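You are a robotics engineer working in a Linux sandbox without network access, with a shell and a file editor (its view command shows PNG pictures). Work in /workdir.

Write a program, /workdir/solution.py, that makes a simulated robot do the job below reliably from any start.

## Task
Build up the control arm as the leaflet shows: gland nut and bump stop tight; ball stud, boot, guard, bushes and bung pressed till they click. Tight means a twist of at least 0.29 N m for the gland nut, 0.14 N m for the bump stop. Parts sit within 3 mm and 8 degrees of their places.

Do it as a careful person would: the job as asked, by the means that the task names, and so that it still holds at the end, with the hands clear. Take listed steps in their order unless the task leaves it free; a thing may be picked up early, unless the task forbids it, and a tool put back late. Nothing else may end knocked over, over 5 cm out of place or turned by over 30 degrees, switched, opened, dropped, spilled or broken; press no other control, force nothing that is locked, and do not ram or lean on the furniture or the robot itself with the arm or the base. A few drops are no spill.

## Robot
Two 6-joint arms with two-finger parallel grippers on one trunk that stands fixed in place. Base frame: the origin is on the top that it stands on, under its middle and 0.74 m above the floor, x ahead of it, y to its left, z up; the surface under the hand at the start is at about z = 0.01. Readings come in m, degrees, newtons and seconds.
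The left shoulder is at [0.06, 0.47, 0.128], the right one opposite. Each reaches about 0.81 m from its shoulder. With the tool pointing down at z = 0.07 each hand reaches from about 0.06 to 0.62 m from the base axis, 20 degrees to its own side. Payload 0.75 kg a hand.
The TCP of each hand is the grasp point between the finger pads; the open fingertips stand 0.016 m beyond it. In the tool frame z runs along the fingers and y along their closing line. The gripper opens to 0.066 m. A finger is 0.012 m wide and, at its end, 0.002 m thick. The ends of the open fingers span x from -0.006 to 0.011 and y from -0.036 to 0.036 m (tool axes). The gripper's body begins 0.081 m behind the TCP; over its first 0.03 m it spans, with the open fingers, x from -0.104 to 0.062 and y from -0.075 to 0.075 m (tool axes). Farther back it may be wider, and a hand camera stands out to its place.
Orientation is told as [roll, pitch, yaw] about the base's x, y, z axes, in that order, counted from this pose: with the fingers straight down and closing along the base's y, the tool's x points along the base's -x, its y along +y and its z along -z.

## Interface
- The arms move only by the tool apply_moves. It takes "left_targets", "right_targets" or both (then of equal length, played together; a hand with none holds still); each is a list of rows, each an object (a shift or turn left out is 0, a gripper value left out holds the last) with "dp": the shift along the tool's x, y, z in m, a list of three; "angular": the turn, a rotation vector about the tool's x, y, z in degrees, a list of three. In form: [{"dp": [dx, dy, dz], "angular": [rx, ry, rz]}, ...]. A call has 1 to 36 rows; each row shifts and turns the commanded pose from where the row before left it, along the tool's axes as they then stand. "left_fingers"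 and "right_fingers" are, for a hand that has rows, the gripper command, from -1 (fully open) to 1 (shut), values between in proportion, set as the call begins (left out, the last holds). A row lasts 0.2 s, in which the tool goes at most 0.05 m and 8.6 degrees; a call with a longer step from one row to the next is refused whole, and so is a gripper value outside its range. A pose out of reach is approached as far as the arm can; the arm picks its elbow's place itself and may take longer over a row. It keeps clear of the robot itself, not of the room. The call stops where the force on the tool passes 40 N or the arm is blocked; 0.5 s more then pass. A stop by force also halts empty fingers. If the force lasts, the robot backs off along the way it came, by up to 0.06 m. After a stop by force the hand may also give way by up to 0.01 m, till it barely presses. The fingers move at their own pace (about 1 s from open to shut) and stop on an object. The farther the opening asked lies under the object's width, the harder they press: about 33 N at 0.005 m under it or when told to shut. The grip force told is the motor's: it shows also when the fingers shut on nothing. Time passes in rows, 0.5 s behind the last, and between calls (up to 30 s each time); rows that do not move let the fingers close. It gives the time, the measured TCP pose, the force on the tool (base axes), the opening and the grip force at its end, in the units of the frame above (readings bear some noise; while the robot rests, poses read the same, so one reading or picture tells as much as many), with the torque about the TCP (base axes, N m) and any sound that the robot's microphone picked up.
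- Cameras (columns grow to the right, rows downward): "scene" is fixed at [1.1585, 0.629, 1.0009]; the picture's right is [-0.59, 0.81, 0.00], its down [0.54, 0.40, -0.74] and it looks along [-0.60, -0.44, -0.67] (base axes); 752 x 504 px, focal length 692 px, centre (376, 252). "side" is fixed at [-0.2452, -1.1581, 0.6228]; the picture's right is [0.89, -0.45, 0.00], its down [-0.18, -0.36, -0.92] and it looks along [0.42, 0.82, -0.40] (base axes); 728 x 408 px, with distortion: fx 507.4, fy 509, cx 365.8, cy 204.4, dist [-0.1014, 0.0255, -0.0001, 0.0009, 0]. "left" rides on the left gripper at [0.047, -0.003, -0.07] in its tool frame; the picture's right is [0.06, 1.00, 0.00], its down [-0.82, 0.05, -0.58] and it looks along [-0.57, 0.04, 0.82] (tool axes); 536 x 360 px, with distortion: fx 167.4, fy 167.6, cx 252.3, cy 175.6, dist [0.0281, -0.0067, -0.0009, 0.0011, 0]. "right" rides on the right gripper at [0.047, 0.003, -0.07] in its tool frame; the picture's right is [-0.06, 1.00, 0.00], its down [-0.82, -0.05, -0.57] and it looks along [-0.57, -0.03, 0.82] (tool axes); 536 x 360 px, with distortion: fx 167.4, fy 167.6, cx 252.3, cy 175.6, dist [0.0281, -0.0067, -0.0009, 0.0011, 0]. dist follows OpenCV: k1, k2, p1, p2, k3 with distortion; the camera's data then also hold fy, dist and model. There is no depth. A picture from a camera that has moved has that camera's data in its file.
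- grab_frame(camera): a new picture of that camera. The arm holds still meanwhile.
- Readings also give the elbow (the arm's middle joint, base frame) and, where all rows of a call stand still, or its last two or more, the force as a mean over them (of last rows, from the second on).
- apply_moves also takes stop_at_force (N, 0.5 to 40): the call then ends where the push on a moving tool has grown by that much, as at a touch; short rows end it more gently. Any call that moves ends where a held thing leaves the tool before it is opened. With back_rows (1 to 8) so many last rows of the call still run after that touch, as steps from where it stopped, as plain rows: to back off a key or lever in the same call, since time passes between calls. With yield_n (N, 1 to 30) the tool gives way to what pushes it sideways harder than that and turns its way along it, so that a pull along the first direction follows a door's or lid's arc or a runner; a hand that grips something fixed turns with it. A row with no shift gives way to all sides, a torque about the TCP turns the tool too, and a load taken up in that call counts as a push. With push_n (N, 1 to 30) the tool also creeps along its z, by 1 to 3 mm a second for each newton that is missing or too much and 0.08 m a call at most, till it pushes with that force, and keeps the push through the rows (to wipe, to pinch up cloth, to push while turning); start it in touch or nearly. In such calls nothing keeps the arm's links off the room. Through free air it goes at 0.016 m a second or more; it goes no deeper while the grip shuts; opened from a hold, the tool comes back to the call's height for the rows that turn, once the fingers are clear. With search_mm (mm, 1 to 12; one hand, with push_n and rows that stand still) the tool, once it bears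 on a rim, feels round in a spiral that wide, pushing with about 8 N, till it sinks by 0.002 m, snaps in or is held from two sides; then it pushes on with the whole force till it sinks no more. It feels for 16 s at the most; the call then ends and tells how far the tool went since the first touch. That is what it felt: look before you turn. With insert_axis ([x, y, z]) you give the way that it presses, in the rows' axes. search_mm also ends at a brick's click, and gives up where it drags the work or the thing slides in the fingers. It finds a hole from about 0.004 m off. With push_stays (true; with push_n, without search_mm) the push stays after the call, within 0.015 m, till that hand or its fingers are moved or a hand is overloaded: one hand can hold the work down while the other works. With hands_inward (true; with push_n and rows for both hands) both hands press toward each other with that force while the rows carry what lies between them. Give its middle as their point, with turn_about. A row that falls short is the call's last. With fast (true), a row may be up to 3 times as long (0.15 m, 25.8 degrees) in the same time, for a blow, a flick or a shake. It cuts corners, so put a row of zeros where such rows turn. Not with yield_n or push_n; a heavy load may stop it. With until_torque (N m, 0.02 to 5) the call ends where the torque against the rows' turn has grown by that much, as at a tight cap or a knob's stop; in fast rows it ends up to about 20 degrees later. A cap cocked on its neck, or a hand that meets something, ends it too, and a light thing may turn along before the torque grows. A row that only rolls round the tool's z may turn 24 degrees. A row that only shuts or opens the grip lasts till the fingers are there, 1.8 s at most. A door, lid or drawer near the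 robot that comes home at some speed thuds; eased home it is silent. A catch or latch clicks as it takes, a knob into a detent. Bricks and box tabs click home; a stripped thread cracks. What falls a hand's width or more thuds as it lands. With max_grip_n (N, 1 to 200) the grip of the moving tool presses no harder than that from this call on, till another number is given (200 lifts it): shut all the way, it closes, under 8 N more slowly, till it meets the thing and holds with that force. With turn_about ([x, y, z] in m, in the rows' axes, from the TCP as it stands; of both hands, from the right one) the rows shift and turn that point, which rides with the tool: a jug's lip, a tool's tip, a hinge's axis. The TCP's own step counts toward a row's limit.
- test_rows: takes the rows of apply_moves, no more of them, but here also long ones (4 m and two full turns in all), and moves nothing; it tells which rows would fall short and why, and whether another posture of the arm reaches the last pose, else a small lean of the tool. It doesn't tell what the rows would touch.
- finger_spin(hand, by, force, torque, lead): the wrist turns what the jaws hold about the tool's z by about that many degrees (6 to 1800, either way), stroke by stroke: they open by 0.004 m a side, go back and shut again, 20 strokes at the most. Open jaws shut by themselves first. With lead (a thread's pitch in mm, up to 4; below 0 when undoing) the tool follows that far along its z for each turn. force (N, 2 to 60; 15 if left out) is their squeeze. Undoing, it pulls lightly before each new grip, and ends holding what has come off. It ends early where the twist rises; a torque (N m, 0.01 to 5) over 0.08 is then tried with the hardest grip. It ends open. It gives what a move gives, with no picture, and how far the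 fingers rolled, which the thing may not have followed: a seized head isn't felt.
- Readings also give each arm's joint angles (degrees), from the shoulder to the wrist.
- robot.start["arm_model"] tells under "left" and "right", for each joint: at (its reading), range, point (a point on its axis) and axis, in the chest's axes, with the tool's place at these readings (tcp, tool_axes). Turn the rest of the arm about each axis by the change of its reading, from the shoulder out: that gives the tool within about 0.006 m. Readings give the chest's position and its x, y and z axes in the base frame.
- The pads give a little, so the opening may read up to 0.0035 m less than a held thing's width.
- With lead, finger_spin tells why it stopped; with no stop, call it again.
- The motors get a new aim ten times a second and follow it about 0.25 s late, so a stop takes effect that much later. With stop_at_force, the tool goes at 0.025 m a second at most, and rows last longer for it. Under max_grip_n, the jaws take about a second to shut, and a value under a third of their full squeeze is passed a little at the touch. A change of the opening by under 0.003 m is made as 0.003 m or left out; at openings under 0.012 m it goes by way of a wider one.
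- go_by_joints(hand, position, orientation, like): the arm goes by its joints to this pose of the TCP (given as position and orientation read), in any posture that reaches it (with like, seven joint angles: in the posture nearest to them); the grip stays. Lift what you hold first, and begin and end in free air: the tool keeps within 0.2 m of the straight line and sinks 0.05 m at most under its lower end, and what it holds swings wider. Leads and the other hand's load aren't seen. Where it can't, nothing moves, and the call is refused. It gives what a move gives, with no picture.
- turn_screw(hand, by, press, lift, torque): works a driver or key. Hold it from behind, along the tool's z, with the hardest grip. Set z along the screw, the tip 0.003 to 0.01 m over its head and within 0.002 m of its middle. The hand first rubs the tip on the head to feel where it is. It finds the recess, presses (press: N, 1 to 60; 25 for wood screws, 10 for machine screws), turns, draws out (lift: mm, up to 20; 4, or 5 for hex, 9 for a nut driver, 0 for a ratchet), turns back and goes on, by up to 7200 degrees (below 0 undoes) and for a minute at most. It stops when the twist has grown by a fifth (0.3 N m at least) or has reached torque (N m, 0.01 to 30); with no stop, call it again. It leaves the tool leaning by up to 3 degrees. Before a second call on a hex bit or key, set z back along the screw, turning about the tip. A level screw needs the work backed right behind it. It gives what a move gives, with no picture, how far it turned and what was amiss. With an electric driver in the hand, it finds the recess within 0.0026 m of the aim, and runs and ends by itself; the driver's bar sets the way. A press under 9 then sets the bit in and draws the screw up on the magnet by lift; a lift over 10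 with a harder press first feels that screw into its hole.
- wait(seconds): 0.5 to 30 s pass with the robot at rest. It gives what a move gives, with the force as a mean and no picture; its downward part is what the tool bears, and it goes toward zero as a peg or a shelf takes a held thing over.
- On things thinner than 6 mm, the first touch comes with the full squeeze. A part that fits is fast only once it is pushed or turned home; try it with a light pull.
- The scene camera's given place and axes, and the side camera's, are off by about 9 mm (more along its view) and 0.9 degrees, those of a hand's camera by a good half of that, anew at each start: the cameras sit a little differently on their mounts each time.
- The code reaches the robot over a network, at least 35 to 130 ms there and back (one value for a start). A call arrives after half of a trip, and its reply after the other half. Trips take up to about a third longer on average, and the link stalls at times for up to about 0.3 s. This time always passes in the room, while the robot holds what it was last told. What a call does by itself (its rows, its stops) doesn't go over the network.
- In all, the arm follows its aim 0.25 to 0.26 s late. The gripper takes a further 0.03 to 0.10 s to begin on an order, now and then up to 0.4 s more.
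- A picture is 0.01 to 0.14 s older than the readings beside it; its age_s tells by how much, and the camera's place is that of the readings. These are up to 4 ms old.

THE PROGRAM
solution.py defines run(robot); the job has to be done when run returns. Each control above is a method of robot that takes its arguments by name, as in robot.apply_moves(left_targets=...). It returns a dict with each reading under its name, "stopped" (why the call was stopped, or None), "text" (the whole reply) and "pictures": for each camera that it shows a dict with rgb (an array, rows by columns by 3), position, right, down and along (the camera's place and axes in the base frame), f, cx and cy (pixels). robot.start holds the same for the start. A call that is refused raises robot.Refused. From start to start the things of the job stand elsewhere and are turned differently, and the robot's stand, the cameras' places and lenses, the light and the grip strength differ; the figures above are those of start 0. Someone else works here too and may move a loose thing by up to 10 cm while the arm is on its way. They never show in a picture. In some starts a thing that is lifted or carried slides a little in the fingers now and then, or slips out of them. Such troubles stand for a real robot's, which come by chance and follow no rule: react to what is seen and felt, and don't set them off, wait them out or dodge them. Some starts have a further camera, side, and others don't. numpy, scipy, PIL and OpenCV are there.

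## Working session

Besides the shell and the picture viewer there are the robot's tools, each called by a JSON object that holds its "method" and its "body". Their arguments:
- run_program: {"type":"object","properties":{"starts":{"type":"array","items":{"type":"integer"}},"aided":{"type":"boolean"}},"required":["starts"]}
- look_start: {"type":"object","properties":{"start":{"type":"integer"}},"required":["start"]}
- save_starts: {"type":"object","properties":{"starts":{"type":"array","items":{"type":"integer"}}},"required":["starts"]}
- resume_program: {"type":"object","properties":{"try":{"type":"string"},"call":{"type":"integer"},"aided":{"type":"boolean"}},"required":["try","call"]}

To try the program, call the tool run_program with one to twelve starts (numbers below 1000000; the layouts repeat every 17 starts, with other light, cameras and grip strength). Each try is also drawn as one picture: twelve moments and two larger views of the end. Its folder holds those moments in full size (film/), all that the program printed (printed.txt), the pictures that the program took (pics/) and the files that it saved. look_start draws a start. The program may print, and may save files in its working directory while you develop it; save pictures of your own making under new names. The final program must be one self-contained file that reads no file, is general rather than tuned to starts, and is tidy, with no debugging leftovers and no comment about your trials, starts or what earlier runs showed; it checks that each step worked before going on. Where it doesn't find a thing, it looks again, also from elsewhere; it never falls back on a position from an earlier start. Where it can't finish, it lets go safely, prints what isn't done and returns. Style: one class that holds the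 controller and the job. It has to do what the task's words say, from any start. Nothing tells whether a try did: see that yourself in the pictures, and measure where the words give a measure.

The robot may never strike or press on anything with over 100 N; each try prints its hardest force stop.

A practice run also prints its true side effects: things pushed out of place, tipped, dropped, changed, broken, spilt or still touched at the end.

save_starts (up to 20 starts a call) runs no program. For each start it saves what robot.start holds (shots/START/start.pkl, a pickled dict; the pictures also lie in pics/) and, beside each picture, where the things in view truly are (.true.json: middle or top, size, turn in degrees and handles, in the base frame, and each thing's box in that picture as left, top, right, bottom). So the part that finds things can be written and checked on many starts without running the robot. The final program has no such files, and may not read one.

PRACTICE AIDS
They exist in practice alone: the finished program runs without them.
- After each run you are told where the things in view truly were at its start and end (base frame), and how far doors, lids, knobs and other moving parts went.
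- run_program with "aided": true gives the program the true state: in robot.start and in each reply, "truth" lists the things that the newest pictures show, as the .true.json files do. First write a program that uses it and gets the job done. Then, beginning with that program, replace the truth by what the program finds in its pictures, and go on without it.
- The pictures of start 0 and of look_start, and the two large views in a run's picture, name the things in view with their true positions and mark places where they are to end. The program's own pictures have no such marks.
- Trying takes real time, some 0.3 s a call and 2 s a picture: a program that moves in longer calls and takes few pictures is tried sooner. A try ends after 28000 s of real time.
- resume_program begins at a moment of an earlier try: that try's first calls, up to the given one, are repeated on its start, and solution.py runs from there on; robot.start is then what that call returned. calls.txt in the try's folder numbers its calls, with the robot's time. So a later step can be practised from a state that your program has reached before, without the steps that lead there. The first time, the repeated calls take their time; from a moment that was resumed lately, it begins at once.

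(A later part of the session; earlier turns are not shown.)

```bash
cd /workdir; sed -n 1,420p src/50_core.py
```

```text
# ---------------------------------------------------------------- the job

STILL = {"dp": [0, 0, 0]}
# Where the left hand looks from (x, y, z, yaw, pitch); the right hand mirrors it.
GAUGE_STATIONS = [(0.36, 0.22, 0.16, -100, -25), (0.4, 0.12, 0.15, -45, 0), (0.3, 0.05, 0.2, 0, 0),
                  (0.22, 0, 0.14, 20, -15), (0.22, 0.1, 0.15, -20, -25)]
TABLE_STATIONS = [(0.16, 0.18, 0.24, 0, 20), (0.16, 0.18, 0.24, 45, 20), (0.28, 0.34, 0.24, 90, 0),
                  (0.46, 0.26, 0.24, 90, 20), (0.46, 0.42, 0.24, 45, 0), (0.52, 0.5, 0.24, 45, 0),
                  (0.58, 0.5, 0.24, 0, -20), (0.28, 0.58, 0.24, -90, 0)]
SEARCH_SHIFTS = [(0, 0, 0, 0, 0), (-0.02, 0.03, 0.01, -35, 0), (0, 0.04, 0.02, 25, 0)]
PARKED = (0.32, 0.5, 0.22, -10, 0)
TABLE = grid(np.arange(0, 0.76, 0.004), np.arange(-0.68, 0.68, 0.004), [0])


def station_pose(arm, station):
    x, y, z, yaw, pitch = station
    return tool_pose((x, arm.side * y, z), arm.side * yaw, pitch)


def row_of(step):
    return {"dp": step[:3, 3].tolist(), "angular": (turn_vector(step[:3, :3]) / DEG).tolist()}


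def whitener(covariance):
    return np.linalg.inv(np.linalg.cholesky(covariance))


class Job:
    """The controller and the job. A mishap that calls for a new attempt raises RuntimeError."""

    def __init__(self, robot):
        self.robot, self.readings, self.clicked = robot, robot.start, False
        self.arms = [SimpleNamespace(
            hand=hand, side=side, errors=np.zeros(len(ARM_DOUBT)), sightings=[], held=None, parked=False,
            shoulder=np.add(robot.start["chest position"], robot.start["arm_model"][hand]["point"][1]))
            for hand, side in zip(HANDS, (1, -1))]
        for arm in self.arms:
            arm.stated_mount = inverse(self.read(arm)) @ make_view(robot.start["pictures"][arm.hand]).read
            arm.mount = arm.stated_mount
        self.trunk = MAST + [post(*arm.shoulder[:2] / MM, radius, 0, top) for arm in self.arms
                             for radius, top in ((100, 20), (60, 150))]
        self.fixture = self.leaflet = None
        self.things, self.todo, self.fitted = [], list(STEPS), []

    @property
    def step(self):
        return self.todo[0]

    # ------------------------------------------------------------ moving

    def act(self, control, **arguments):
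        self.readings = getattr(self.robot, control)(**arguments)
        self.clicked |= "snap" in str(self.readings.get("heard"))
        return self.readings

    def read(self, arm):
        angles = Rotation.from_euler("xyz", self.readings[arm.hand + "_orientation"], degrees=True)
        return pose(self.readings[arm.hand + "_position"], angles.as_matrix() @ TOOL_DOWN)

    def tool(self, arm):
        return true_pose(arm.shoulder, arm.errors, self.read(arm))

    def opening(self, arm):
        return self.readings[arm.hand + "_gripper_width"]

    def play(self, arm, rows, opening=None, **options):
        """Runs rows, and checks that they ran to their end and that nothing was lost."""
        if opening is not None:
            options[arm.hand + "_fingers"] = float(np.clip(1 - 2 * opening / WIDEST, -1, 1))
        arm.parked = False
        for first in range(0, len(rows), 36):
            reply = self.act("apply_moves", **{arm.hand + "_targets": rows[first:first + 36]}, **options)
            if arm.held is not None and self.opening(arm) < 0.5 * self.step.width:
                arm.held = None
                raise RuntimeError("it slipped out of the fingers")
            if reply["stopped"] and "push_n" not in options or "out of reach" in reply["text"]:
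                raise RuntimeError(f"the {arm.hand} arm stopped: {reply['stopped'] or 'out of reach'}")

    def move(self, arm, *stations, pace=0.04, **options):
        """Takes the tool through true poses, in straight lines, by at most pace in a row."""
        way = [self.read(arm)]
        for station in stations:
            end = read_pose(arm.shoulder, arm.errors, within(arm, station))
            twist = twist_of(inverse(way[-1]) @ end)
            way += between(way[-1], end, 1 + int(max(np.linalg.norm(twist[:3]) / pace,
                                                     np.linalg.norm(twist[3:]) / (8.3 * DEG))))
        self.play(arm, [row_of(inverse(a) @ b) for a, b in zip(way, way[1:])], **options)

    def lift(self, arm, distance, **options):
        tool = self.tool(arm)
        self.move(arm, *between(tool, raised(tool, distance), 1 + int(distance / 0.018)), **options)

    def sink(self, arm, goal, heights):
        """Comes down on a pose by way of heights over it (mm). Each step takes up what the
        joints' friction has left over from the one before. Tells whether the way was free."""
        lag = 0.012
        for station in (raised(goal, height * MM) for height in heights):
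            if self.tool(arm)[2, 3] > station[2, 3] + 0.7 * MM:
                self.move(arm, station, pace=0.006)
                if self.tool(arm)[2, 3] > station[2, 3] + lag:
                    return False
                lag = 0.004
        return True

    def press(self, arm, force, rows=8, **options):
        """Pushes straight down, however the tool leans."""
        self.play(arm, [STILL] * rows, push_n=force, insert_axis=(-self.tool(arm)[2, :3]).tolist(), **options)

    def relax(self, arm):
        """Takes back a push that the soft joints keep up."""
        for _ in range(3):
            force = self.readings[arm.hand + "_ft_force"][2]
            if force > 6:
                self.lift(arm, (force - 2) * 0.6 * MM)

    def gaps(self, points, ignored=None):
        """How far points are from all that is known to stand on the table."""
        solids = self.trunk + [thing.post for thing in self.things + self.fitted if thing is not ignored]
        gaps = [gap_to(solid, points) for solid in solids]
        if self.fixture is not None:
            local = carry(inverse(self.fixture), points)
            gaps += [gap_to(solid, local) for solid in FIXTURE]
        if self.leaflet is not None:
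            gaps.append(gap_to_leaflet(carry(inverse(self.leaflet), points)))
        return np.min(gaps, 0)

    def crowding(self, tools, points, ignored=None):
        return crowding(self.gaps(np.array([carry(tool, points) for tool in tools]), ignored).min(1))

    def travel(self, arm, goal, **options):
        """Goes up, round and down to a pose, on the lowest way that keeps clear."""
        start, points = self.tool(arm), hand_points(self.opening(arm))
        if arm.held is not None:
            points = np.r_[points, carry(arm.held, circles(self.step.kind.profile))]
        floor = 0.025 + max([0.05] + [step.kind.height for step in self.todo[arm.held is not None:]])
        ways = []
        for height, reach in ((0, REACH), (0.12, REACH), (0.165, REACH), (0.165, 0.45), (0.29, 0.5)):
            up, over = (within(arm, raised(end, max(max(height, floor) - carry(end, points)[:, 2].min(), 0)), reach)
                        for end in (start, goal))
            swing = swing_between(arm, up, over)
            cost = self.crowding(between(start, up, 3) + swing + between(over, within(arm, goal), 3), points).sum()
            ways.append((cost + 0.2 * len(ways), [up, *swing, goal]))
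        self.move(arm, *min(ways, key=lambda way: way[0])[1], **options)

    def park(self, arm):
        if not arm.parked:
            self.travel(arm, station_pose(arm, PARKED))
            arm.parked = True

    def make_room(self, arm):
        self.park(self.arms[arm is self.arms[0]])

    # ------------------------------------------------------------ seeing

    def look(self, arm):
        view = make_view(self.robot.grab_frame(camera=arm.hand)["pictures"][arm.hand])
        view.arm, view.opening, view.held = arm, self.opening(arm), arm.held
        view.tool_read = view.read @ inverse(arm.stated_mount)
        return self.locate(view)

    def locate(self, view):
        """Works out where a hand's picture was truly taken, and what hides the table in it."""
        arm = view.arm
        view.camera = true_pose(arm.shoulder, arm.errors, view.tool_read) @ arm.mount
        view.masked = cover(view, [carry(inverse(arm.mount), body) for shape in (FINGER, KNUCKLE)
                                   for body in both_fingers(shape, view.opening)], 4)
        view.masked[:3] = view.masked[-3:] = view.masked[:, :3] = view.masked[:, -3:] = True
        if self.leaflet is not None:
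            bodies = [corners_of(solid) for solid in self.trunk + [thing.post for thing in self.fitted]]
            bodies += [carry(self.fixture, corners_of(solid)) for solid in FIXTURE] + [carry(self.leaflet, LEAFLET)]
            view.hidden = cover(view, [carry(inverse(view.camera), body) for body in bodies], 2)
        view.slopes, view.tints = {}, None
        return view

    def fit_mount(self, arm, views):
        """Finds how the camera sits on the hand, from where the open fingers show."""
        steady = SimpleNamespace(**vars(views[0]))
        steady.image = np.percentile([view.rgb for view in views], 70, axis=0).astype(np.float32) @ OPPONENT.T
        steady.masked = np.zeros_like(steady.masked)
        fingers = fit_outline(steady, inverse(arm.stated_mount), partial(finger_outline, WIDEST),
                              spread([4, 4, 7], 0.35, arm.stated_mount), 25)
        if fingers.support > 0.7:
            arm.mount = inverse(fingers.pose)
        return fingers.support > 0.7

    def search_fixture(self, view):
        places = grid(np.arange(0.2, 0.5, 0.012), np.arange(-0.25, 0.25, 0.012), np.arange(-24, 25, 4) * DEG)
        edges = solids_outline(FIXTURE, view.camera[:3, 3] - places.mean(0))
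        matches, shares = rate_places(view, edges[edges[:, 6] > 0.6][::3], level_poses(places), 4)
        fits = [self.fit_fixture(view, on_table(*places[k]), 15, 4, 14)
                for k in best_places(places, matches / (shares + 0.15), [0.03, 0.03, 6 * DEG], 6)]
        return max(fits, key=lambda fit: fit.count * fit.support)

    def fit_fixture(self, view, guess, shift, angle, reach):
        guess = inverse(view.camera) @ guess
        doubt = spread(shift, angle, inverse(guess)) + spread([shift, shift, 0], [0, 0, angle / 2])
        return fit_outline(view, guess, partial(solids_outline, FIXTURE), doubt, reach)

    def gauge(self, view, fit):
        """Keeps a picture's sighting of the fixture, and fits the arms' errors to all so far."""
        fit = self.fit_fixture(view, view.camera @ fit.pose, 20, 5, 4)
        if fit.support < 0.6 or fit.count < 130:
            return False
        to_tool = adjoint(view.arm.mount @ fit.pose)
        doubt = to_tool @ np.linalg.inv(fit.knowledge / 4 + np.eye(6)) @ to_tool.T + spread(0.5, 0.15)
        view.arm.sightings.append((view.tool_read, view.arm.mount @ fit.pose, whitener(doubt)))

        def residuals(values):
            rows = []
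            for arm, errors in zip(self.arms, values[3:].reshape(2, -1)):
                rows += [weights @ twist_of(inverse(true_pose(arm.shoulder, errors, read))
                                            @ on_table(*values[:3]) @ inverse(seen))
                         for read, seen, weights in arm.sightings]
                # The errors all but cancel in the place of a tool held straight ahead.
                ahead = tool_pose(arm.shoulder + 0.45 * X_AXIS)
                rows += [errors / ARM_DOUBT, (true_pose(arm.shoulder, errors, ahead) - ahead)[:3, 3] / (1.5 * MM)]
            return np.concatenate(rows)

        seen = view.camera @ fit.pose
        values = robust_fit(residuals, np.r_[seen[:2, 3], np.arctan2(seen[1, 0], seen[0, 0]),
                                             self.arms[0].errors, self.arms[1].errors])
        self.fixture = on_table(*values[:3])
        self.arms[0].errors, self.arms[1].errors = values[3:].reshape(2, -1)
        return True

    def tour(self, arm, stations):
        """Takes a picture at each station, and parks the arm."""
        self.make_room(arm)
        views = []
        for station in stations:
            self.travel(arm, station_pose(arm, station), opening=WIDEST)
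            views.append(self.look(arm))
        self.park(arm)
        return views

    def survey(self):
        """Measures the arms' errors, and finds the fixture, the leaflet and the parts."""
        views = []
        for arm in self.arms[::-1]:
            for shift in SEARCH_SHIFTS:
                own = self.tour(arm, np.add(GAUGE_STATIONS + TABLE_STATIONS, shift))
                if self.fit_mount(arm, own) and self.gauge(own[2], self.search_fixture(self.locate(own[2]))):
                    break
            else:
                raise RuntimeError("the control arm wasn't found")
            for view in (own[k] for k in (3, 4, 1, 0)):
                self.gauge(view, self.fit_fixture(self.locate(view), self.fixture, 5, 1.5, 12))
            views += own
        self.leaflet = find_leaflet([self.locate(view) for view in views if abs(view.camera[1, 3]) < 0.33])
        self.scan([self.locate(view) for view in views], TABLE)

    def scan(self, views, points):
        """Brings the list of loose things up to date, as far as the views show these points."""
        names = [step.name for step in self.todo] + ["nest"]
        found = find_things(views, points, [(name, np.eye(4)) for name in dict.fromkeys(names)])
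        unseen = [thing for thing in self.things if apart(points, thing.middle).min() > 0.004 or not any(
            covered(view, thing.pose[:3, 3]) and in_sight(view, shows(view, corners_of(thing.post))).mean() > 0.7
            for view in views)]
        self.things = likeliest(unseen + found, names)

    def seek(self, near=None):
        """The part for this step; if none is known, looks round where it was, then everywhere."""
        searches = [partial(self.search_table, shift) for shift in SEARCH_SHIFTS[::-1]]
        if near is not None:
            searches.insert(0, partial(self.search_round, near))
        while True:
            known = [thing for thing in self.things if thing.name == self.step.name]
            if known:
                return known[0] if near is None else min(known, key=lambda thing: apart(thing.middle, near))
            if not searches:
                raise LookupError(f"the {self.step.name} wasn't found")
            searches.pop(0)()

    def search_round(self, centre):
        arm = min(self.arms, key=lambda arm: apart(arm.shoulder, centre))
        self.make_room(arm)
        bearing, views = np.arctan2(*(centre - arm.shoulder)[1::-1]) / DEG, []
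        for yaw in (-70, 0, 70):
            self.travel(arm, tool_pose((*centre[:2], 0.24), bearing + yaw), opening=WIDEST)
            views.append(self.look(arm))
        self.scan(views, TABLE[apart(TABLE, centre) < 0.25])

    def search_table(self, shift):
        stations = np.add(GAUGE_STATIONS[1:3] + TABLE_STATIONS, shift)
        self.scan([view for arm in self.arms for view in self.tour(arm, stations)], TABLE)

    def look_past(self, arm):
        """Measures how the held part sits in the fingers, and gives the view with the part masked."""
        view, kind = self.look(arm), self.step.kind
        guess, grip = inverse(arm.mount) @ arm.held, inverse(arm.held) @ pose(FINGERTIP)
        still, slid = (fit_outline(view, guess, partial(turned_outline, kind), doubt, reach) for doubt, reach in (
            (spread(1, [0.5, 0.7, 0.1], grip), 5), (spread([4, 1, 4], [0.5, 6, 0.1], grip), 14)))
        arm.held = arm.mount @ (slid if slid.support > still.support + 0.15 else still).pose
        view.masked |= cover(view, [carry(inverse(arm.mount) @ arm.held, circles(kind.profile[k:k + 2]))
                                    for k in range(len(kind.profile) - 1)], 4)
        return view

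    # ------------------------------------------------------------ picking and placing

    def best_turn(self, arm, place, grasp, rise, points, ignored=None):
        """The cost of the best turn about a part's axis for a grasp, and the grasp so turned.
        The arm has to reach it also when it is higher by rise."""
        tools = place @ YAWS @ grasp
        costs = np.array([max(strain(arm, tool), strain(arm, raised(tool, rise))) for tool in tools])
        reached = np.isfinite(costs)
        if reached.any():
            costs[reached] += self.crowding(tools[reached], points, ignored)
        return costs.min(), YAWS[costs.argmin()] @ grasp

    def seat_turn(self, arm, grasp):
        step = self.step
        return self.best_turn(arm, raised(self.fixture @ pose(step.seat), step.rest), grasp,
                              step.top - step.rest + 0.008, HAND_BODY)

    def plan(self, thing):
        """Chooses the arm and the grasp: one with which the part can be fitted, if there
        is one, and else one with which it can be put down at a better place."""
        step, plans = self.step, []
        for arm, lean, fitting in product(self.arms, LEANS, (True, False)):
            if not fitting or abs(lean) <= step.lean:
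                height = step.grip if fitting else step.hold
                depth = step.kind.height - height
                cost, grasp = self.best_turn(arm, thing.pose, grasp_of(height, lean), 0.015, hand_points(WIDEST), thing)
                cost += (lean / 9) ** 2 + self.seat_turn(arm, grasp)[0] if fitting else (lean / 20) ** 2 + 20
                plans.append(SimpleNamespace(cost=cost, arm=arm, grasp=grasp, depth=depth, fitting=fitting))
        best = min(plans, key=lambda plan: plan.cost)
        if best.cost > 250:
            self.things = [other for other in self.things if other is not thing]
            raise RuntimeError("no hand gets at it")
        return best

    def approach(self):
        """Brings an open hand over the part, following it if it was moved meanwhile."""
        thing = self.seek()
        for _ in range(5):
            plan, expected = self.plan(thing), thing.middle
            self.make_room(plan.arm)
            self.travel(plan.arm, raised(thing.pose @ plan.grasp, plan.depth + 0.05), opening=WIDEST)
            self.scan([self.look(plan.arm)], TABLE[apart(TABLE, expected) < 0.11])
            thing = self.seek(expected)
            if (apart(thing.middle, expected) < 0.015
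                    and self.crowding([thing.pose @ plan.grasp], hand_points(WIDEST), thing)[0] < plan.cost + 30):
                return thing, plan
        raise RuntimeError("it doesn't stay where it was seen")

    def pick(self, thing, plan):
        arm, step = plan.arm, self.step
        self.move(arm, raised(thing.pose @ plan.grasp, plan.depth + 0.012), pace=0.015)
        seen = examine([self.look(arm)], step.name, thing.pose)
        place = raised(seen.pose, seen.lift)
        if seen.score < 0.4 or not self.sink(arm, place @ plan.grasp, (plan.depth / MM + 3, 12, 5, 1, 0)):
            raise RuntimeError("the fingers didn't get round it")
        self.things = [other for other in self.things if other is not thing]
        self.lift(arm, MM, opening=0, max_grip_n=step.squeeze)
        self.play(arm, [STILL], 0)
        if abs(self.opening(arm) - step.width) > 0.006:
            raise RuntimeError("the fingers didn't shut on it")
        arm.held = inverse(self.tool(arm)) @ place
        arm.held[1, 3] = 0
        self.lift(arm, 0.04)
        self.look_past(arm)

    def let_go(self, arm, clearance):
        """Opens the fingers and raises their tips to a height."""
        self.relax(arm)
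        arm.held = None
        self.play(arm, [STILL], self.opening(arm) + 0.022, max_grip_n=200)
        self.lift(arm, max(clearance - carry(self.tool(arm), FINGERTIP)[2], 0) + 0.008)

    def free_place(self, arm):
        """A free place to stand the held part on, from which a hand can take it to its seat."""
        step, upright = self.step, grasp_of(self.step.grip, 0)
        taker = min(self.arms, key=lambda other: min(
            self.seat_turn(other, grasp_of(step.grip, lean))[0] + (lean / 9) ** 2 + 5 * (other is not arm)
            for lean in LEANS if abs(lean) <= step.lean))
        spots = grid(np.arange(0.08, 0.5, 0.01), np.arange(-0.55, 0.55, 0.01), [0])
        room = self.gaps(spots) - step.kind.radius
        merits = np.minimum(room, 0.05) / 0.01 - 3 * apart(spots, self.tool(arm)[:3, 3])
        for other in (arm, taker):
            merits -= (np.maximum(np.abs(apart(spots, other.shoulder) - 0.38) - 0.12, 0) / 0.03) ** 2
        options = []
        for k in best_places(spots, (merits + 10) * (room > 0.008), 0.025, 10):
            cost, grasp = self.best_turn(arm, pose(spots[k]), inverse(arm.held), 0.03, hand_points(WIDEST))
            cost += self.best_turn(taker, pose(spots[k]), upright, 0.015, hand_points(WIDEST))[0]
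            options.append((cost - merits[k], pose(spots[k]), grasp))
        cost, place, grasp = min(options, key=lambda option: option[0], default=(np.inf, None, None))
        if cost > 250:
            raise LookupError(f"there is no room to put the {step.name} down")
        return place, grasp

    def put_down(self, arm):
        step = self.step
        for _ in range(3):
            place, grasp = self.free_place(arm)
            self.travel(arm, raised(place @ grasp, 0.07))
            self.scan([self.look_past(arm)], TABLE[apart(TABLE, place[:3, 3]) < 0.09])
            if self.gaps(place[:3, 3]) > step.kind.radius + 0.005:
                break
        self.sink(arm, self.aim(arm, place), (30, 14, 7, 2.5))
        self.press(arm, 3, rows=5)
        self.things.append(thing_at(step.name, place, 0.5))
        self.let_go(arm, step.kind.height + 0.015)

    def aim(self, arm, place):
        """The tool pose that has the held part's axis at a place, with the least turn."""
        part = self.tool(arm) @ arm.held
        return pose(place[:3, 3], turn(np.cross(part[:3, 2], place[:3, 2])) @ part[:3, :3]) @ inverse(arm.held)

    # ------------------------------------------------------------ fitting

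    def hover(self, arm):
        """Brings the part over its seat, and gives the seat's pose as the hand sees it from there."""
        step, seat = self.step, self.fixture @ pose(self.step.seat)
        cost, grasp = self.seat_turn(arm, inverse(arm.held))
        if cost > 250:
            raise RuntimeError("the hand can't bring it to its seat")
        self.travel(arm, raised(seat @ grasp, step.top + 0.04))
        self.sink(arm, raised(seat @ grasp, step.top), (25, 14))
        view = self.look_past(arm)
        fit = self.fit_fixture(view, self.fixture, 1.5, 0.4, 5)
```

```bash
cd /workdir; sed -n 420,540p src/50_core.py; cat src/35_parts.py; cat src/90_run.py
```

```text
        fit = self.fit_fixture(view, self.fixture, 1.5, 0.4, 5)
        return view.camera @ fit.pose @ pose(step.seat) if fit.support > 0.5 and fit.count > 40 else seat

    def engage(self, arm, seat):
        """Lowers the part till it rests in its seat, feeling round where it catches."""
        step = self.step
        heights = np.r_[step.top / MM + np.array([7, 2.5, -6]), step.rim / MM + np.array([15, 7, 2.5, -6]),
                        np.arange(step.rest / MM + 2.5, step.top / MM, 20)]
        heights = sorted(heights[heights > step.rest / MM + 2], reverse=True)

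        def excess():
            return (inverse(seat) @ self.tool(arm) @ arm.held)[2, 3] - step.rest

        for _ in range(3):
            self.sink(arm, self.aim(arm, seat), heights)
            self.press(arm, 5)
            caught = excess()
            if caught > 0.002:
                self.press(arm, 7, search_mm=3)
                seat[:2, 3] = (self.tool(arm) @ arm.held)[:2, 3]
            if excess() < 0.004:
                return
            if excess() > caught - 0.002:
                break
        raise RuntimeError("it caught on the way into its seat")

    def press_home(self, arm):
        for force in (self.step.push, 30):
            if not self.clicked:
                self.press(arm, force, rows=12, max_grip_n=200)

    def screw(self, arm):
        """Turns the part down its thread; tells whether it came tight."""
        arm.held = None
        for _ in range(2):
            reply = self.act("finger_spin", hand=arm.hand, by=1500, force=20,
                             torque=self.step.torque, lead=self.step.lead)
            if reply["stopped"]:
                return "torque asked" in reply["stopped"]
        return False

    def probe(self, arm, seat):
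        """Presses on the part with the fingertips; tells whether it is as low as it should be."""
        opening, height = self.step.probe
        rotation = self.tool(arm)[:3, :3]
        goal = raised(pose(seat[:3, 3], rotation), height + 5 * MM * abs(rotation[2, 0])) @ pose(-FINGERTIP)
        self.move(arm, raised(goal, 0.018), opening=opening, pace=0.01)
        self.play(arm, [STILL], opening)
        self.sink(arm, goal, (10, 4))
        self.press(arm, 7)
        miss = (self.tool(arm) - goal)[2, 3]
        if self.step.push:
            self.press_home(arm)
        self.relax(arm)
        self.lift(arm, 0.03)
        return abs(miss) < 0.003

    def install(self, arm):
        step, self.clicked = self.step, False
        seat = self.hover(arm)
        self.engage(arm, seat.copy())
        if step.push:
            self.press_home(arm)
        tight = not step.torque or self.screw(arm)
        self.let_go(arm, max(step.rim, step.probe[1]) + 0.012)
        home = step.push and self.clicked or self.probe(arm, seat)
        self.let_go(arm, max(step.top, step.home + step.kind.height) + 0.015)
        if not (home and tight and (self.clicked or not step.push)):
            raise LookupError(f"the {step.name} didn't go home")
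        self.fitted.append(thing_at(step.name, raised(self.fixture @ pose(step.seat), step.home), 1))

    def recover(self):
        """Frees the hands after a mishap; a part that is still held is stood on the table."""
        for arm in self.arms:
            if arm.held is not None:
                self.lift(arm, max(self.step.top + 0.03 - (self.tool(arm) @ arm.held)[2, 3], 0.01))
                self.put_down(arm)
            elif not arm.parked:
                self.let_go(arm, 0.16)

    def do_step(self):
        for _ in range(8):
            try:
                if self.troubled:
                    self.recover()
                self.troubled = False
                thing, plan = self.approach()
                self.pick(thing, plan)
                if plan.fitting:
                    return self.install(plan.arm)
                self.put_down(plan.arm)
            except RuntimeError as mishap:
                print(f"{self.step.name}: {mishap}; trying again")
                self.troubled = True
        raise LookupError(f"the {self.step.name} couldn't be fitted")

    def build(self):
        self.troubled = False
        try:
            if self.fixture is None:
                self.survey()
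            while self.todo:
                self.do_step()
                self.todo.pop(0)
            print("The control arm is built up.")
        except (LookupError, RuntimeError, self.robot.Refused) as failure:
            print(f"Stopped, since {failure}. Not done: {', '.join(step.name for step in self.todo)}.")
            self.recover()
        for arm in self.arms:
            self.park(arm)
GREY = (-0.04, 0.07), (-0.05, 0.1)
KINDS = {
    "ball cup": turned([(17.5, 0), (17.9, 17)], [(17.9, 17, -1, 1), (14, 17, 1, 1)], 0,
                       (16, 17), [(0, 0.5), *GREY]),
    "ball stud": turned([(4, 0), (8.2, 2), (11.4, 5.3), (13.3, 9.2), (13.9, 13.3), (13.3, 17.4), (11.4, 21.3),
                         (7.6, 25), (7.4, 48), (5.9, 70), (5.1, 70.1), (5.1, 92.5)], [(5.1, 70.1, 1, 1)], 1,
                        (1, 82), [(-1.6, -0.4), *GREY], mirror=70.05),
    "bearing ring": turned([(17.7, 0), (17.8, 9)], [(10.5, 9, 1, 1)], 0,
                           (14, 8), [(-0.9, -0.1), (-0.5, -0.25), (-1.2, -0.5)]),
    "gland nut": turned([(25.8, 0), (25.8, 12.5), (15.2, 12.6), (15.2, 17)], [(11.4, 17, 1, 0.5)], 0,
                        (21, 10), [(-1, 0.4), (0.01, 0.07), (-0.35, 0)]),
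    "joint boot": turned([(18.4, 0), (18.5, 9), (19.4, 12), (17.1, 17), (12, 21), (11.6, 23)], [], 1,
                         (13, 10), [(-2.7, -0.7), *GREY]),
    "stud guard": turned([(23.3, 0), (22, 25), (17.8, 31), (10, 36.5), (10, 63), (13.3, 63.1), (13.3, 66.4)],
                         [(5.2, 66.4, 1, 2)], 0, (17, 18), [(-0.4, 0.2), (-0.32, -0.2), (0.2, 0.36)]),
    "large arm bush": turned([(22.4, 0), (23, 36), (27.8, 36.1), (27.8, 43), (26.6, 44.5)], [(9.4, 44.5, 1, 1)], 1,
                             (22, 41), [(-1.8, -0.6), *GREY]),
    "small arm bush": turned([(18.4, 0), (19, 36), (23.8, 36.1), (23.8, 43), (22.6, 44.5)], [(9.4, 44.5, 1, 1)], 1,
                             (19, 41), [(-1.8, -0.6), *GREY]),
    "bush sleeve": turned([(8.7, 0), (8.8, 48)], [(5.85, 48, 1, 2)], 1,
                          (1.5, 46), [(-2.7, -0.2), (-0.03, 0.2), (-0.3, 0.08)]),
    "bump stop": turned([(17.2, 0), (17.2, 10), (13, 11), (15.6, 14), (15.6, 22), (11, 23), (12.8, 26.5), (6, 40)],
                        [], 0, (9, 12), [(-0.9, 0.1), (0.1, 0.26), (-1.2, -0.55)]),
    "drain bung": turned([(5.5, 0), (6.5, 10), (11.2, 10.1), (11.2, 18.5), (10.2, 20)], [], 0,
                         (6, 15), [(-0.7, 0.1), (0.38, 0.8), (-0.55, -0.15)]),
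    "nest": turned([(21, 4), (21, 18)], [(21, 18, -1, 1), (14.5, 18, 1, 1)], 0, (18, 18), [(0, 0.5), *GREY]),
}


def step_of(name, seat, grip, width, lean, heights, probe, push=0, torque=0, lead=0, hold=None, squeeze=200):
    """A step of the leaflet, in mm, degrees, N and N m.

    The fingertips hold the part at the height grip over its foot (at hold when it is only
    put down elsewhere), where it has that width; the tool may lean off its axis by lean.
    The heights tell where its foot clears all at the seat, where it meets the rim if it
    is off centre, where it rests under a light push, and where it is home. The probe is
    an opening of the fingers and the height at which their tips then feel the fitted part.
    """
    top, rim, rest, home = np.array(heights) * MM
    return SimpleNamespace(
        name=name, kind=KINDS[name], seat=np.array([*seat, 0]) * MM, grip=grip * MM, hold=(hold or grip) * MM,
        width=width * MM, lean=lean, top=top, rim=rim, rest=rest, home=home, probe=np.array(probe) * MM,
        push=push, torque=torque, lead=lead, squeeze=squeeze)


STEPS = [
    step_of("ball cup", HOUSING, 11, 35, 10, (63.5, 63.5, 55, 37.5), (0, 43), hold=5),
    step_of("ball stud", HOUSING, 72, 10.5, 30, (63.5, 54, 42.5, 42), (0, 135.5), push=26),
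    step_of("bearing ring", HOUSING, 5, 35, 0, (136, 63.5, 59.5, 54.5), (25, 63.5), hold=3),
    step_of("gland nut", HOUSING, 3, 52, 0, (136, 63.5, 61.6, 56.7), (38, 69.3), torque=0.4, lead=1.5),
    step_of("joint boot", HOUSING, 3, 33, 10, (136, 76, 70.6, 69.5), (28, 88), push=20, squeeze=12),
    step_of("stud guard", HOUSING, 10, 44, 20, (136, 100, 75, 71), (14, 137.4), push=20),
    step_of("large arm bush", LARGE_EYE, 39, 55.5, 10, (58.8, 58.8, 23.5, 22.7), (30, 67.2), push=28),
    step_of("small arm bush", SMALL_EYE, 39, 47, 10, (58.8, 58.8, 23.5, 22.7), (28, 67.2), push=28),
    step_of("bush sleeve", LARGE_EYE, 30, 17, 20, (67.2, 67.2, 40, 22), (12, 70)),
    step_of("bush sleeve", SMALL_EYE, 30, 17, 20, (67.2, 67.2, 40, 22), (12, 70)),
    step_of("bump stop", PAD, 4, 33, 0, (62, 62, 60, 54.3), (0, 94.3), torque=0.2, lead=1.25),
    step_of("drain bung", BOSS, 12.5, 21.5, 20, (62, 62, 56, 53), (4, 73), push=20),
]




def run(robot):
    Job(robot).build()
```

```bash
cd /workdir; cat src/10_geometry.py src/30_things.py src/45_planning.py
```

```text
"""Builds up the control arm: ball joint, bushes, sleeves, bump stop and bung.

Every thing is found by fitting its outline to the edges in the hand cameras'
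pictures. The clamped arm on its plate also serves as the gauge against which
each robot arm's joint errors are measured.
"""
from functools import partial
from itertools import product
from types import SimpleNamespace

import cv2
import numpy as np
from scipy.spatial.transform import Rotation

MM = 0.001
DEG = np.pi / 180
X_AXIS, Y_AXIS, Z_AXIS = np.eye(3)
HANDS = ("left", "right")


# ---------------------------------------------------------------- poses

def turn(vector):
    """The rotation matrix of a rotation vector."""
    return cv2.Rodrigues(np.asarray(vector, float))[0]


def turn_vector(rotation):
    return Rotation.from_matrix(rotation).as_rotvec()


def pose(position=(0, 0, 0), rotation=np.eye(3)):
    result = np.eye(4)
    result[:3, :3], result[:3, 3] = rotation, position
    return result


def inverse(frame):
    return pose(-frame[:3, :3].T @ frame[:3, 3], frame[:3, :3].T)


def nudge(twist):
    """The pose given by three shifts and a rotation vector."""
    return pose(twist[:3], turn(twist[3:6]))


def twist_of(frame):
    return np.r_[frame[:3, 3], turn_vector(frame[:3, :3])]


def on_table(x, y, yaw=0.0):
    return pose((x, y, 0), turn(Z_AXIS * yaw))


def shifted(frame, shifts):
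    """A stack of poses: a frame moved by each of the shifts."""
    frames = np.tile(frame, (len(shifts), 1, 1))
    frames[:, :3, 3] += shifts
    return frames


def level_poses(places):
    """A stack of poses on the table, from rows of x, y and yaw."""
    frames = shifted(np.eye(4), places * [1, 1, 0])
    frames[:, :3, :3] = Rotation.from_rotvec(places * Z_AXIS).as_matrix()
    return frames


def carry(frame, points):
    return points @ frame[:3, :3].T + frame[:3, 3]


def raised(frame, height):
    return pose(Z_AXIS * height) @ frame


def adjoint(frame):
    """Takes a twist in a frame's own axes into the axes that it is given in."""
    rotation = frame[:3, :3]
    return np.block([[rotation, np.cross(np.eye(3), frame[:3, 3]) @ rotation],
                     [np.zeros((3, 3)), rotation]])


def spread(shift, angle, frame=np.eye(4)):
    """A twist's covariance, from deviations (mm, degrees) in a frame's axes."""
    scale = np.r_[np.ones(3) * shift * MM, np.ones(3) * angle * DEG]
    root = adjoint(frame) * scale
    return root @ root.T


def unit(vectors):
    return vectors / (np.linalg.norm(vectors, axis=-1, keepdims=True) + 1e-12)


# ---------------------------------------------------------------- the arm

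TOOL_DOWN = np.diag([-1.0, 1.0, -1.0])
JOINT_AXES = np.array([Z_AXIS, Y_AXIS, Y_AXIS, Z_AXIS, Y_AXIS, Z_AXIS])
LINKS = np.array([[0.05955, 0, 0.3], [0, 0, 0.2], [0, 0, 0.1], [0, 0, 0.1048],
                  [0, 0, 0.095]])
# How far the six joints, the shoulder's place and its lean may be off their readings.
ARM_DOUBT = np.r_[np.array([1.5, 0.5, 0.5, 3.5, 2.5, 3]) * DEG, np.array([10, 4, 2]) * MM, [0.3 * DEG] * 2]


def arm_chain(shoulder, joints):
    """The tool's pose, and each joint's axis and a point on it."""
    rotation, points, axes = turn(Z_AXIS * joints[0]), [shoulder] * 2, [Z_AXIS]
    for axis, link, angle in zip(JOINT_AXES[1:], LINKS, joints[1:]):
        axes.append(rotation @ axis)
        rotation = rotation @ turn(axis * angle)
        points.append(points[-1] + rotation @ link)
    return pose(points[-1], rotation), np.array(axes), np.array(points[:-1])


def jacobian(shoulder, joints):
    """The tool's shift and turn, in base axes, for a turn of each joint."""
    tool, axes, points = arm_chain(shoulder, joints)
    return np.c_[np.cross(axes, tool[:3, 3] - points), axes].T


def wrist_offset(shoulder, tool):
    return tool[:3, 3] - tool[:3, 2] * LINKS[3:, 2].sum() - shoulder


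def arm_joints(shoulder, tool):
    """The joint angles for a tool pose, with the elbow up and the wrist bent down."""
    wrist = wrist_offset(shoulder, tool)
    upper, fore = np.linalg.norm(LINKS[0]), LINKS[1:3, 2].sum()
    bend = np.arccos(np.clip((wrist @ wrist - upper ** 2 - fore ** 2) / (2 * upper * fore), -1, 1))
    crank = np.arctan2(LINKS[0, 0], LINKS[0, 2])
    waist = np.arctan2(wrist[1], wrist[0])
    lean = (np.arctan2(np.hypot(*wrist[:2]), wrist[2])
            - np.arctan2(fore * np.sin(bend), upper + fore * np.cos(bend)))
    rest = (turn(Z_AXIS * waist) @ turn(Y_AXIS * (lean + bend))).T @ tool[:3, :3]
    return np.array([waist, lean - crank, bend + crank, np.arctan2(rest[1, 2], rest[0, 2]),
                     np.arccos(np.clip(rest[2, 2], -1, 1)), np.arctan2(rest[2, 1], -rest[2, 0])])


def true_pose(shoulder, errors, read):
    """Where the tool is when the arm, with these errors, reads this pose."""
    tool = arm_chain(np.zeros(3), arm_joints(shoulder, read) + errors[:6])[0]
    return pose(shoulder + errors[6:9], turn([*errors[9:], 0])) @ tool


def read_pose(shoulder, errors, tool):
    """What the arm reads when the tool truly is at this pose."""
    read = tool
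    for _ in range(4):
        read = read @ inverse(true_pose(shoulder, errors, read)) @ tool
    return read


def robust_fit(residuals, start):
    """Least squares in which residuals far beyond 3 count little."""
    values = np.array(start, float)
    for _ in range(3):
        base = residuals(values)
        slopes = np.stack([(residuals(values + step) - base) / 1e-6
                           for step in 1e-6 * np.eye(len(values))], 1)
        weights = np.ones(len(base))
        for _ in range(6):
            step = -np.linalg.solve((slopes.T * weights) @ slopes, slopes.T @ (weights * base))
            weights = 1 / (1 + ((base + slopes @ step) / 3) ** 2)
        values += step
    return values


# ---------------------------------------------------------------- the things (mm)

def post(x, y, radius, foot, top, bore=0, rounding=0, polarity=1, near_weight=0.0,
         foot_weight=1.0, weight=1.0):
    return SimpleNamespace(centre=np.array([x, y, 0]) * MM, radius=radius * MM, foot=foot * MM,
                           top=top * MM, bore=bore * MM, rounding=rounding * MM, polarity=polarity,
                           near_weight=near_weight, foot_weight=foot_weight, weight=weight)


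def slab(corners, foot, top, counts, rounding=0, polarity=1):
    corners = np.c_[corners, np.zeros(len(corners))] * MM
    outward = np.cross(unit(np.roll(corners, -1, 0) - corners), Z_AXIS)
    return SimpleNamespace(corners=corners, outward=outward, foot=foot * MM, top=top * MM,
                           counts=counts, rounding=rounding * MM, polarity=polarity)


# The fixture's axes: from the middle of its plate's foot, y towards the ball joint.
HOUSING, SMALL_EYE, LARGE_EYE = (-37.6, 155.9), (-62.4, -80.0), (62.7, -150.4)
PAD, BOSS = (-39.2, 60.6), (14.8, -70.1)
FIXTURE = [
    slab([(-107, -200), (107, -200), (107, 200), (-107, 200)], 0, 10.1, (40, 70, 40, 70), 0.4, 0),
    slab([(-58.6, 130), (-57.9, 48), (-18.7, 48), (-19.1, 130)], 31.3, 51, (20, 0, 20, 0), 1.9),
    slab([(-57.5, 40), (-78.4, -55), (-20, -55), (-20, 40)], 31.3, 51, (20, 0, 0, 0), 1.9),
    slab([(-5.9, -75), (31.9, -136), (65.4, -115), (-2.4, -12)], 31.3, 51, (12, 0, 24, 0), 1.9),
    slab([(-37.2, -2.6), (57.3, -2.6), (57.3, 14.2), (-37.2, 14.2)], 51, 59.5, (16, 3, 16, 3)),
    slab([(22, -6), (56, -6), (56, 18), (22, 18)], 10, 50, (0, 0, 0, 0)),
    post(*HOUSING, 26.6, 31.4, 53.4, rounding=1.2),
    post(*HOUSING, 21.6, 53.4, 63.5, bore=18.1, polarity=-1, foot_weight=0),
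    post(*SMALL_EYE, 26.1, 23.2, 57.6, bore=19.3, rounding=-1.2, near_weight=0.2),
    post(*LARGE_EYE, 29.8, 23.2, 57.6, bore=23.2, rounding=-1.2, near_weight=0.2),
    post(*PAD, 18, 51, 54.3, polarity=0, near_weight=0.5, foot_weight=0),
    post(*PAD, 3.8, 54.3, 62, polarity=-1),
    post(*BOSS, 14, 51, 61.9, bore=6.8, near_weight=0.5),
] + [post(x, y, 6.7, 10.1, 14.8, polarity=0, weight=0.3) for x in (-93.8, 93.8) for y in (-186.8, 186.8)]

MAST = [post(0, 0, 48, 0, 42), post(0, 0, 35, 42, 110), post(-25, 0, 35, 110, 250)]

# The leaflet leans back on its stand; its axes start under its middle, with x behind it.
LEAFLET = np.array([(-96.5, 210, 2), (-96.5, -210, 2), (76, -210, 265), (76, 210, 265),
                    (96.5, 210, 0), (96.5, -210, 0)]) * MM
LEAFLET_EDGES = np.vstack([line_edges(LEAFLET[k], LEAFLET[(k + 1) % 4], count, -1)
                           for k, count in enumerate((24, 16, 8, 16))])

# A finger in the tool's axes, with y counted outward from its pad.
FINGER = np.array([(x, y, z) for z, xs, ys in ((16, (-1.6, 8.3), (0, 2)), (-30, (-18.4, 18), (4.6, 22.3)),
                                               (-45, (-24, 20), (6, 25)), (-78, (-22, 20), (4, 26)))
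                   for x in xs for y in ys]) * MM
KNUCKLE = grid((0, 26), (0, 26), (-45, -62)) * MM


def both_fingers(points, opening):
    return [(points + Y_AXIS * opening / 2) * [1, side, 1] for side in (-1, 1)]


def finger_outline(opening, _eye):
    corners = np.array([(14.7, 16.1, -16.5), (8.5, 2.5, 14.4), (7.3, 0, 15.8), (-0.6, 0, 15.9),
                        (-2.2, 0.2, 14.1), (-21.3, 5.5, -38)]) * MM
    return np.vstack([line_edges(*finger[k:k + 2][::side], count, 1)
                      for side, finger in zip((-1, 1), both_fingers(corners, opening))
                      for k, count in ((0, 20), (2, 6), (4, 24))])


def turned(profile, rims, polarity, paint, tint, mirror=0):
    """A turned thing: its profile (radius, height) from the foot up, the rims that show
    as edges (radius, height, polarity, weight), and a circle on it whose tint lies
    within the given bounds."""
    profile = np.array(profile, float) * MM
    slices = np.vstack([np.linspace(a, b, 2 + int((b[1] - a[1]) / 0.003))
                        for a, b in zip(profile, profile[1:])])
    return SimpleNamespace(profile=profile, slices=slices, radius=profile[:, 0].max(),
                           height=profile[-1, 1], polarity=polarity,
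                           rims=[(r * MM, z * MM, sign, weight) for r, z, sign, weight in rims],
                           paint=circles(np.array([paint]) * MM), tint=np.transpose(tint), mirror=mirror * MM)


def corners_of(solid):
    if hasattr(solid, "radius"):
        return solid.centre + circles(np.array([[solid.radius, solid.foot], [solid.radius, solid.top]]))
    return np.r_[solid.corners + solid.foot * Z_AXIS, solid.corners + solid.top * Z_AXIS]


def circles(rings):
    """Points on circles (radius, height) round the z axis."""
    return (spokes(12)[0][:, None] * rings[:, :1] + rings[:, 1:] * Z_AXIS).reshape(-1, 3)


# ---------------------------------------------------------------- planning

WIDEST = 0.066
REACH = 0.585
FINGERTIP = np.array([2, 0, 16]) * MM
LEANS = (0, -10, 10, -20, 20, -30, 30, -40)
YAWS = level_poses(grid([0], [0], np.arange(0, 360, 15) * DEG))
HAND_BODY = np.r_[grid(np.linspace(-104, 62, 10), np.linspace(-35, 35, 5), [-81]),
                  grid(np.linspace(-40, 40, 5), (-75, -55, 55, 75), [-81]),
                  grid((35, 52, 70), (-22, 0, 22), [-62]),
                  grid((-104, 75), (-35, 0, 35), (-110, -140)),
                  grid((-40, 0, 40), (-75, 75), (-110, -140))] * MM


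def tool_pose(position, yaw=0.0, pitch=0.0):
    """A tool pose; with a pitch below 0 the fingers point ahead (degrees)."""
    return pose(position, turn(Z_AXIS * yaw * DEG) @ turn(Y_AXIS * pitch * DEG) @ TOOL_DOWN)


def grasp_of(height, lean):
    """The tool's pose in a part's axes, with the fingertips' lowest corner at a height."""
    return tool_pose(Z_AXIS * (height + 5 * MM * abs(np.sin(lean * DEG))), 0, lean) @ pose(-FINGERTIP)


def between(start, end, count):
    """The poses at even steps along a straight line, without its start."""
    swing = turn_vector(start[:3, :3].T @ end[:3, :3])
    return [pose(start[:3, 3] + share * (end - start)[:3, 3], start[:3, :3] @ turn(share * swing))
            for share in np.arange(1, count + 1) / count]


def swing_between(arm, start, end):
    """The poses on the way that turns each joint evenly."""
    joints = np.array([arm_joints(arm.shoulder, tool) for tool in (start, end)])
    count = 2 + int(max(np.linalg.norm((end - start)[:3, 3]) / 0.033, np.ptp(joints, axis=0).max() / (7 * DEG)))
    return [arm_chain(arm.shoulder, angles)[0] for angles in np.linspace(*joints, count)[1:]]


def within(arm, tool, reach=REACH):
    """A tool pose, drawn towards the shoulder as far as the arm's reach asks."""
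    wrist = wrist_offset(arm.shoulder + arm.errors[6:9], tool)
    share = np.sqrt(max(reach ** 2 - wrist[2] ** 2, 0.04)) / np.hypot(*wrist[:2])
    return pose(wrist * [1, 1, 0] * min(share - 1, 0)) @ tool


def strain(arm, tool):
    """How awkward a pose is for an arm; infinite beyond its joints' ranges."""
    shoulder = arm.shoulder + arm.errors[6:9]
    wrist, joints = wrist_offset(shoulder, tool), np.abs(arm_joints(shoulder, tool)) / DEG
    reach = np.linalg.norm(wrist)
    if reach > REACH or np.hypot(*wrist[:2]) < 0.12 or joints[4] < 18 or (joints > (150, 68, 170, 80, 122, 160)).any():
        return np.inf
    return (max(reach - 0.53, 0) / 0.035) ** 2 + (joints[3] / 25) ** 2 + (joints[5] / 90) ** 2


def hand_points(opening):
    """Points on the hand's surface, in the tool's axes."""
    finger = np.r_[np.linspace(FINGER[:4], FINGER[4:8], 6).reshape(-1, 3), FINGER[8:], KNUCKLE]
    return np.vstack(both_fingers(finger, opening) + [HAND_BODY])


def gap_to(solid, points):
    """How far points lie outside a post or a slab, and all beneath it."""
    if hasattr(solid, "radius"):
        aside = apart(points, solid.centre) - solid.radius
    else:
        aside = (points @ solid.outward.T - (solid.corners * solid.outward).sum(1)).max(-1)
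    return np.maximum(aside, points[..., 2] - solid.top)


def gap_to_leaflet(points):
    front = unit(np.cross(LEAFLET[1] - LEAFLET[0], LEAFLET[2] - LEAFLET[1]))
    return np.maximum((points - LEAFLET[0]) @ front, (np.abs(points) - LEAFLET.max(0)).max(-1))


def crowding(gaps):
    """The cost of coming this near to something."""
    return (np.maximum(0.025 - gaps, 0) / 0.012) ** 2 + 30 * np.maximum(4 - gaps / MM, 0)
```

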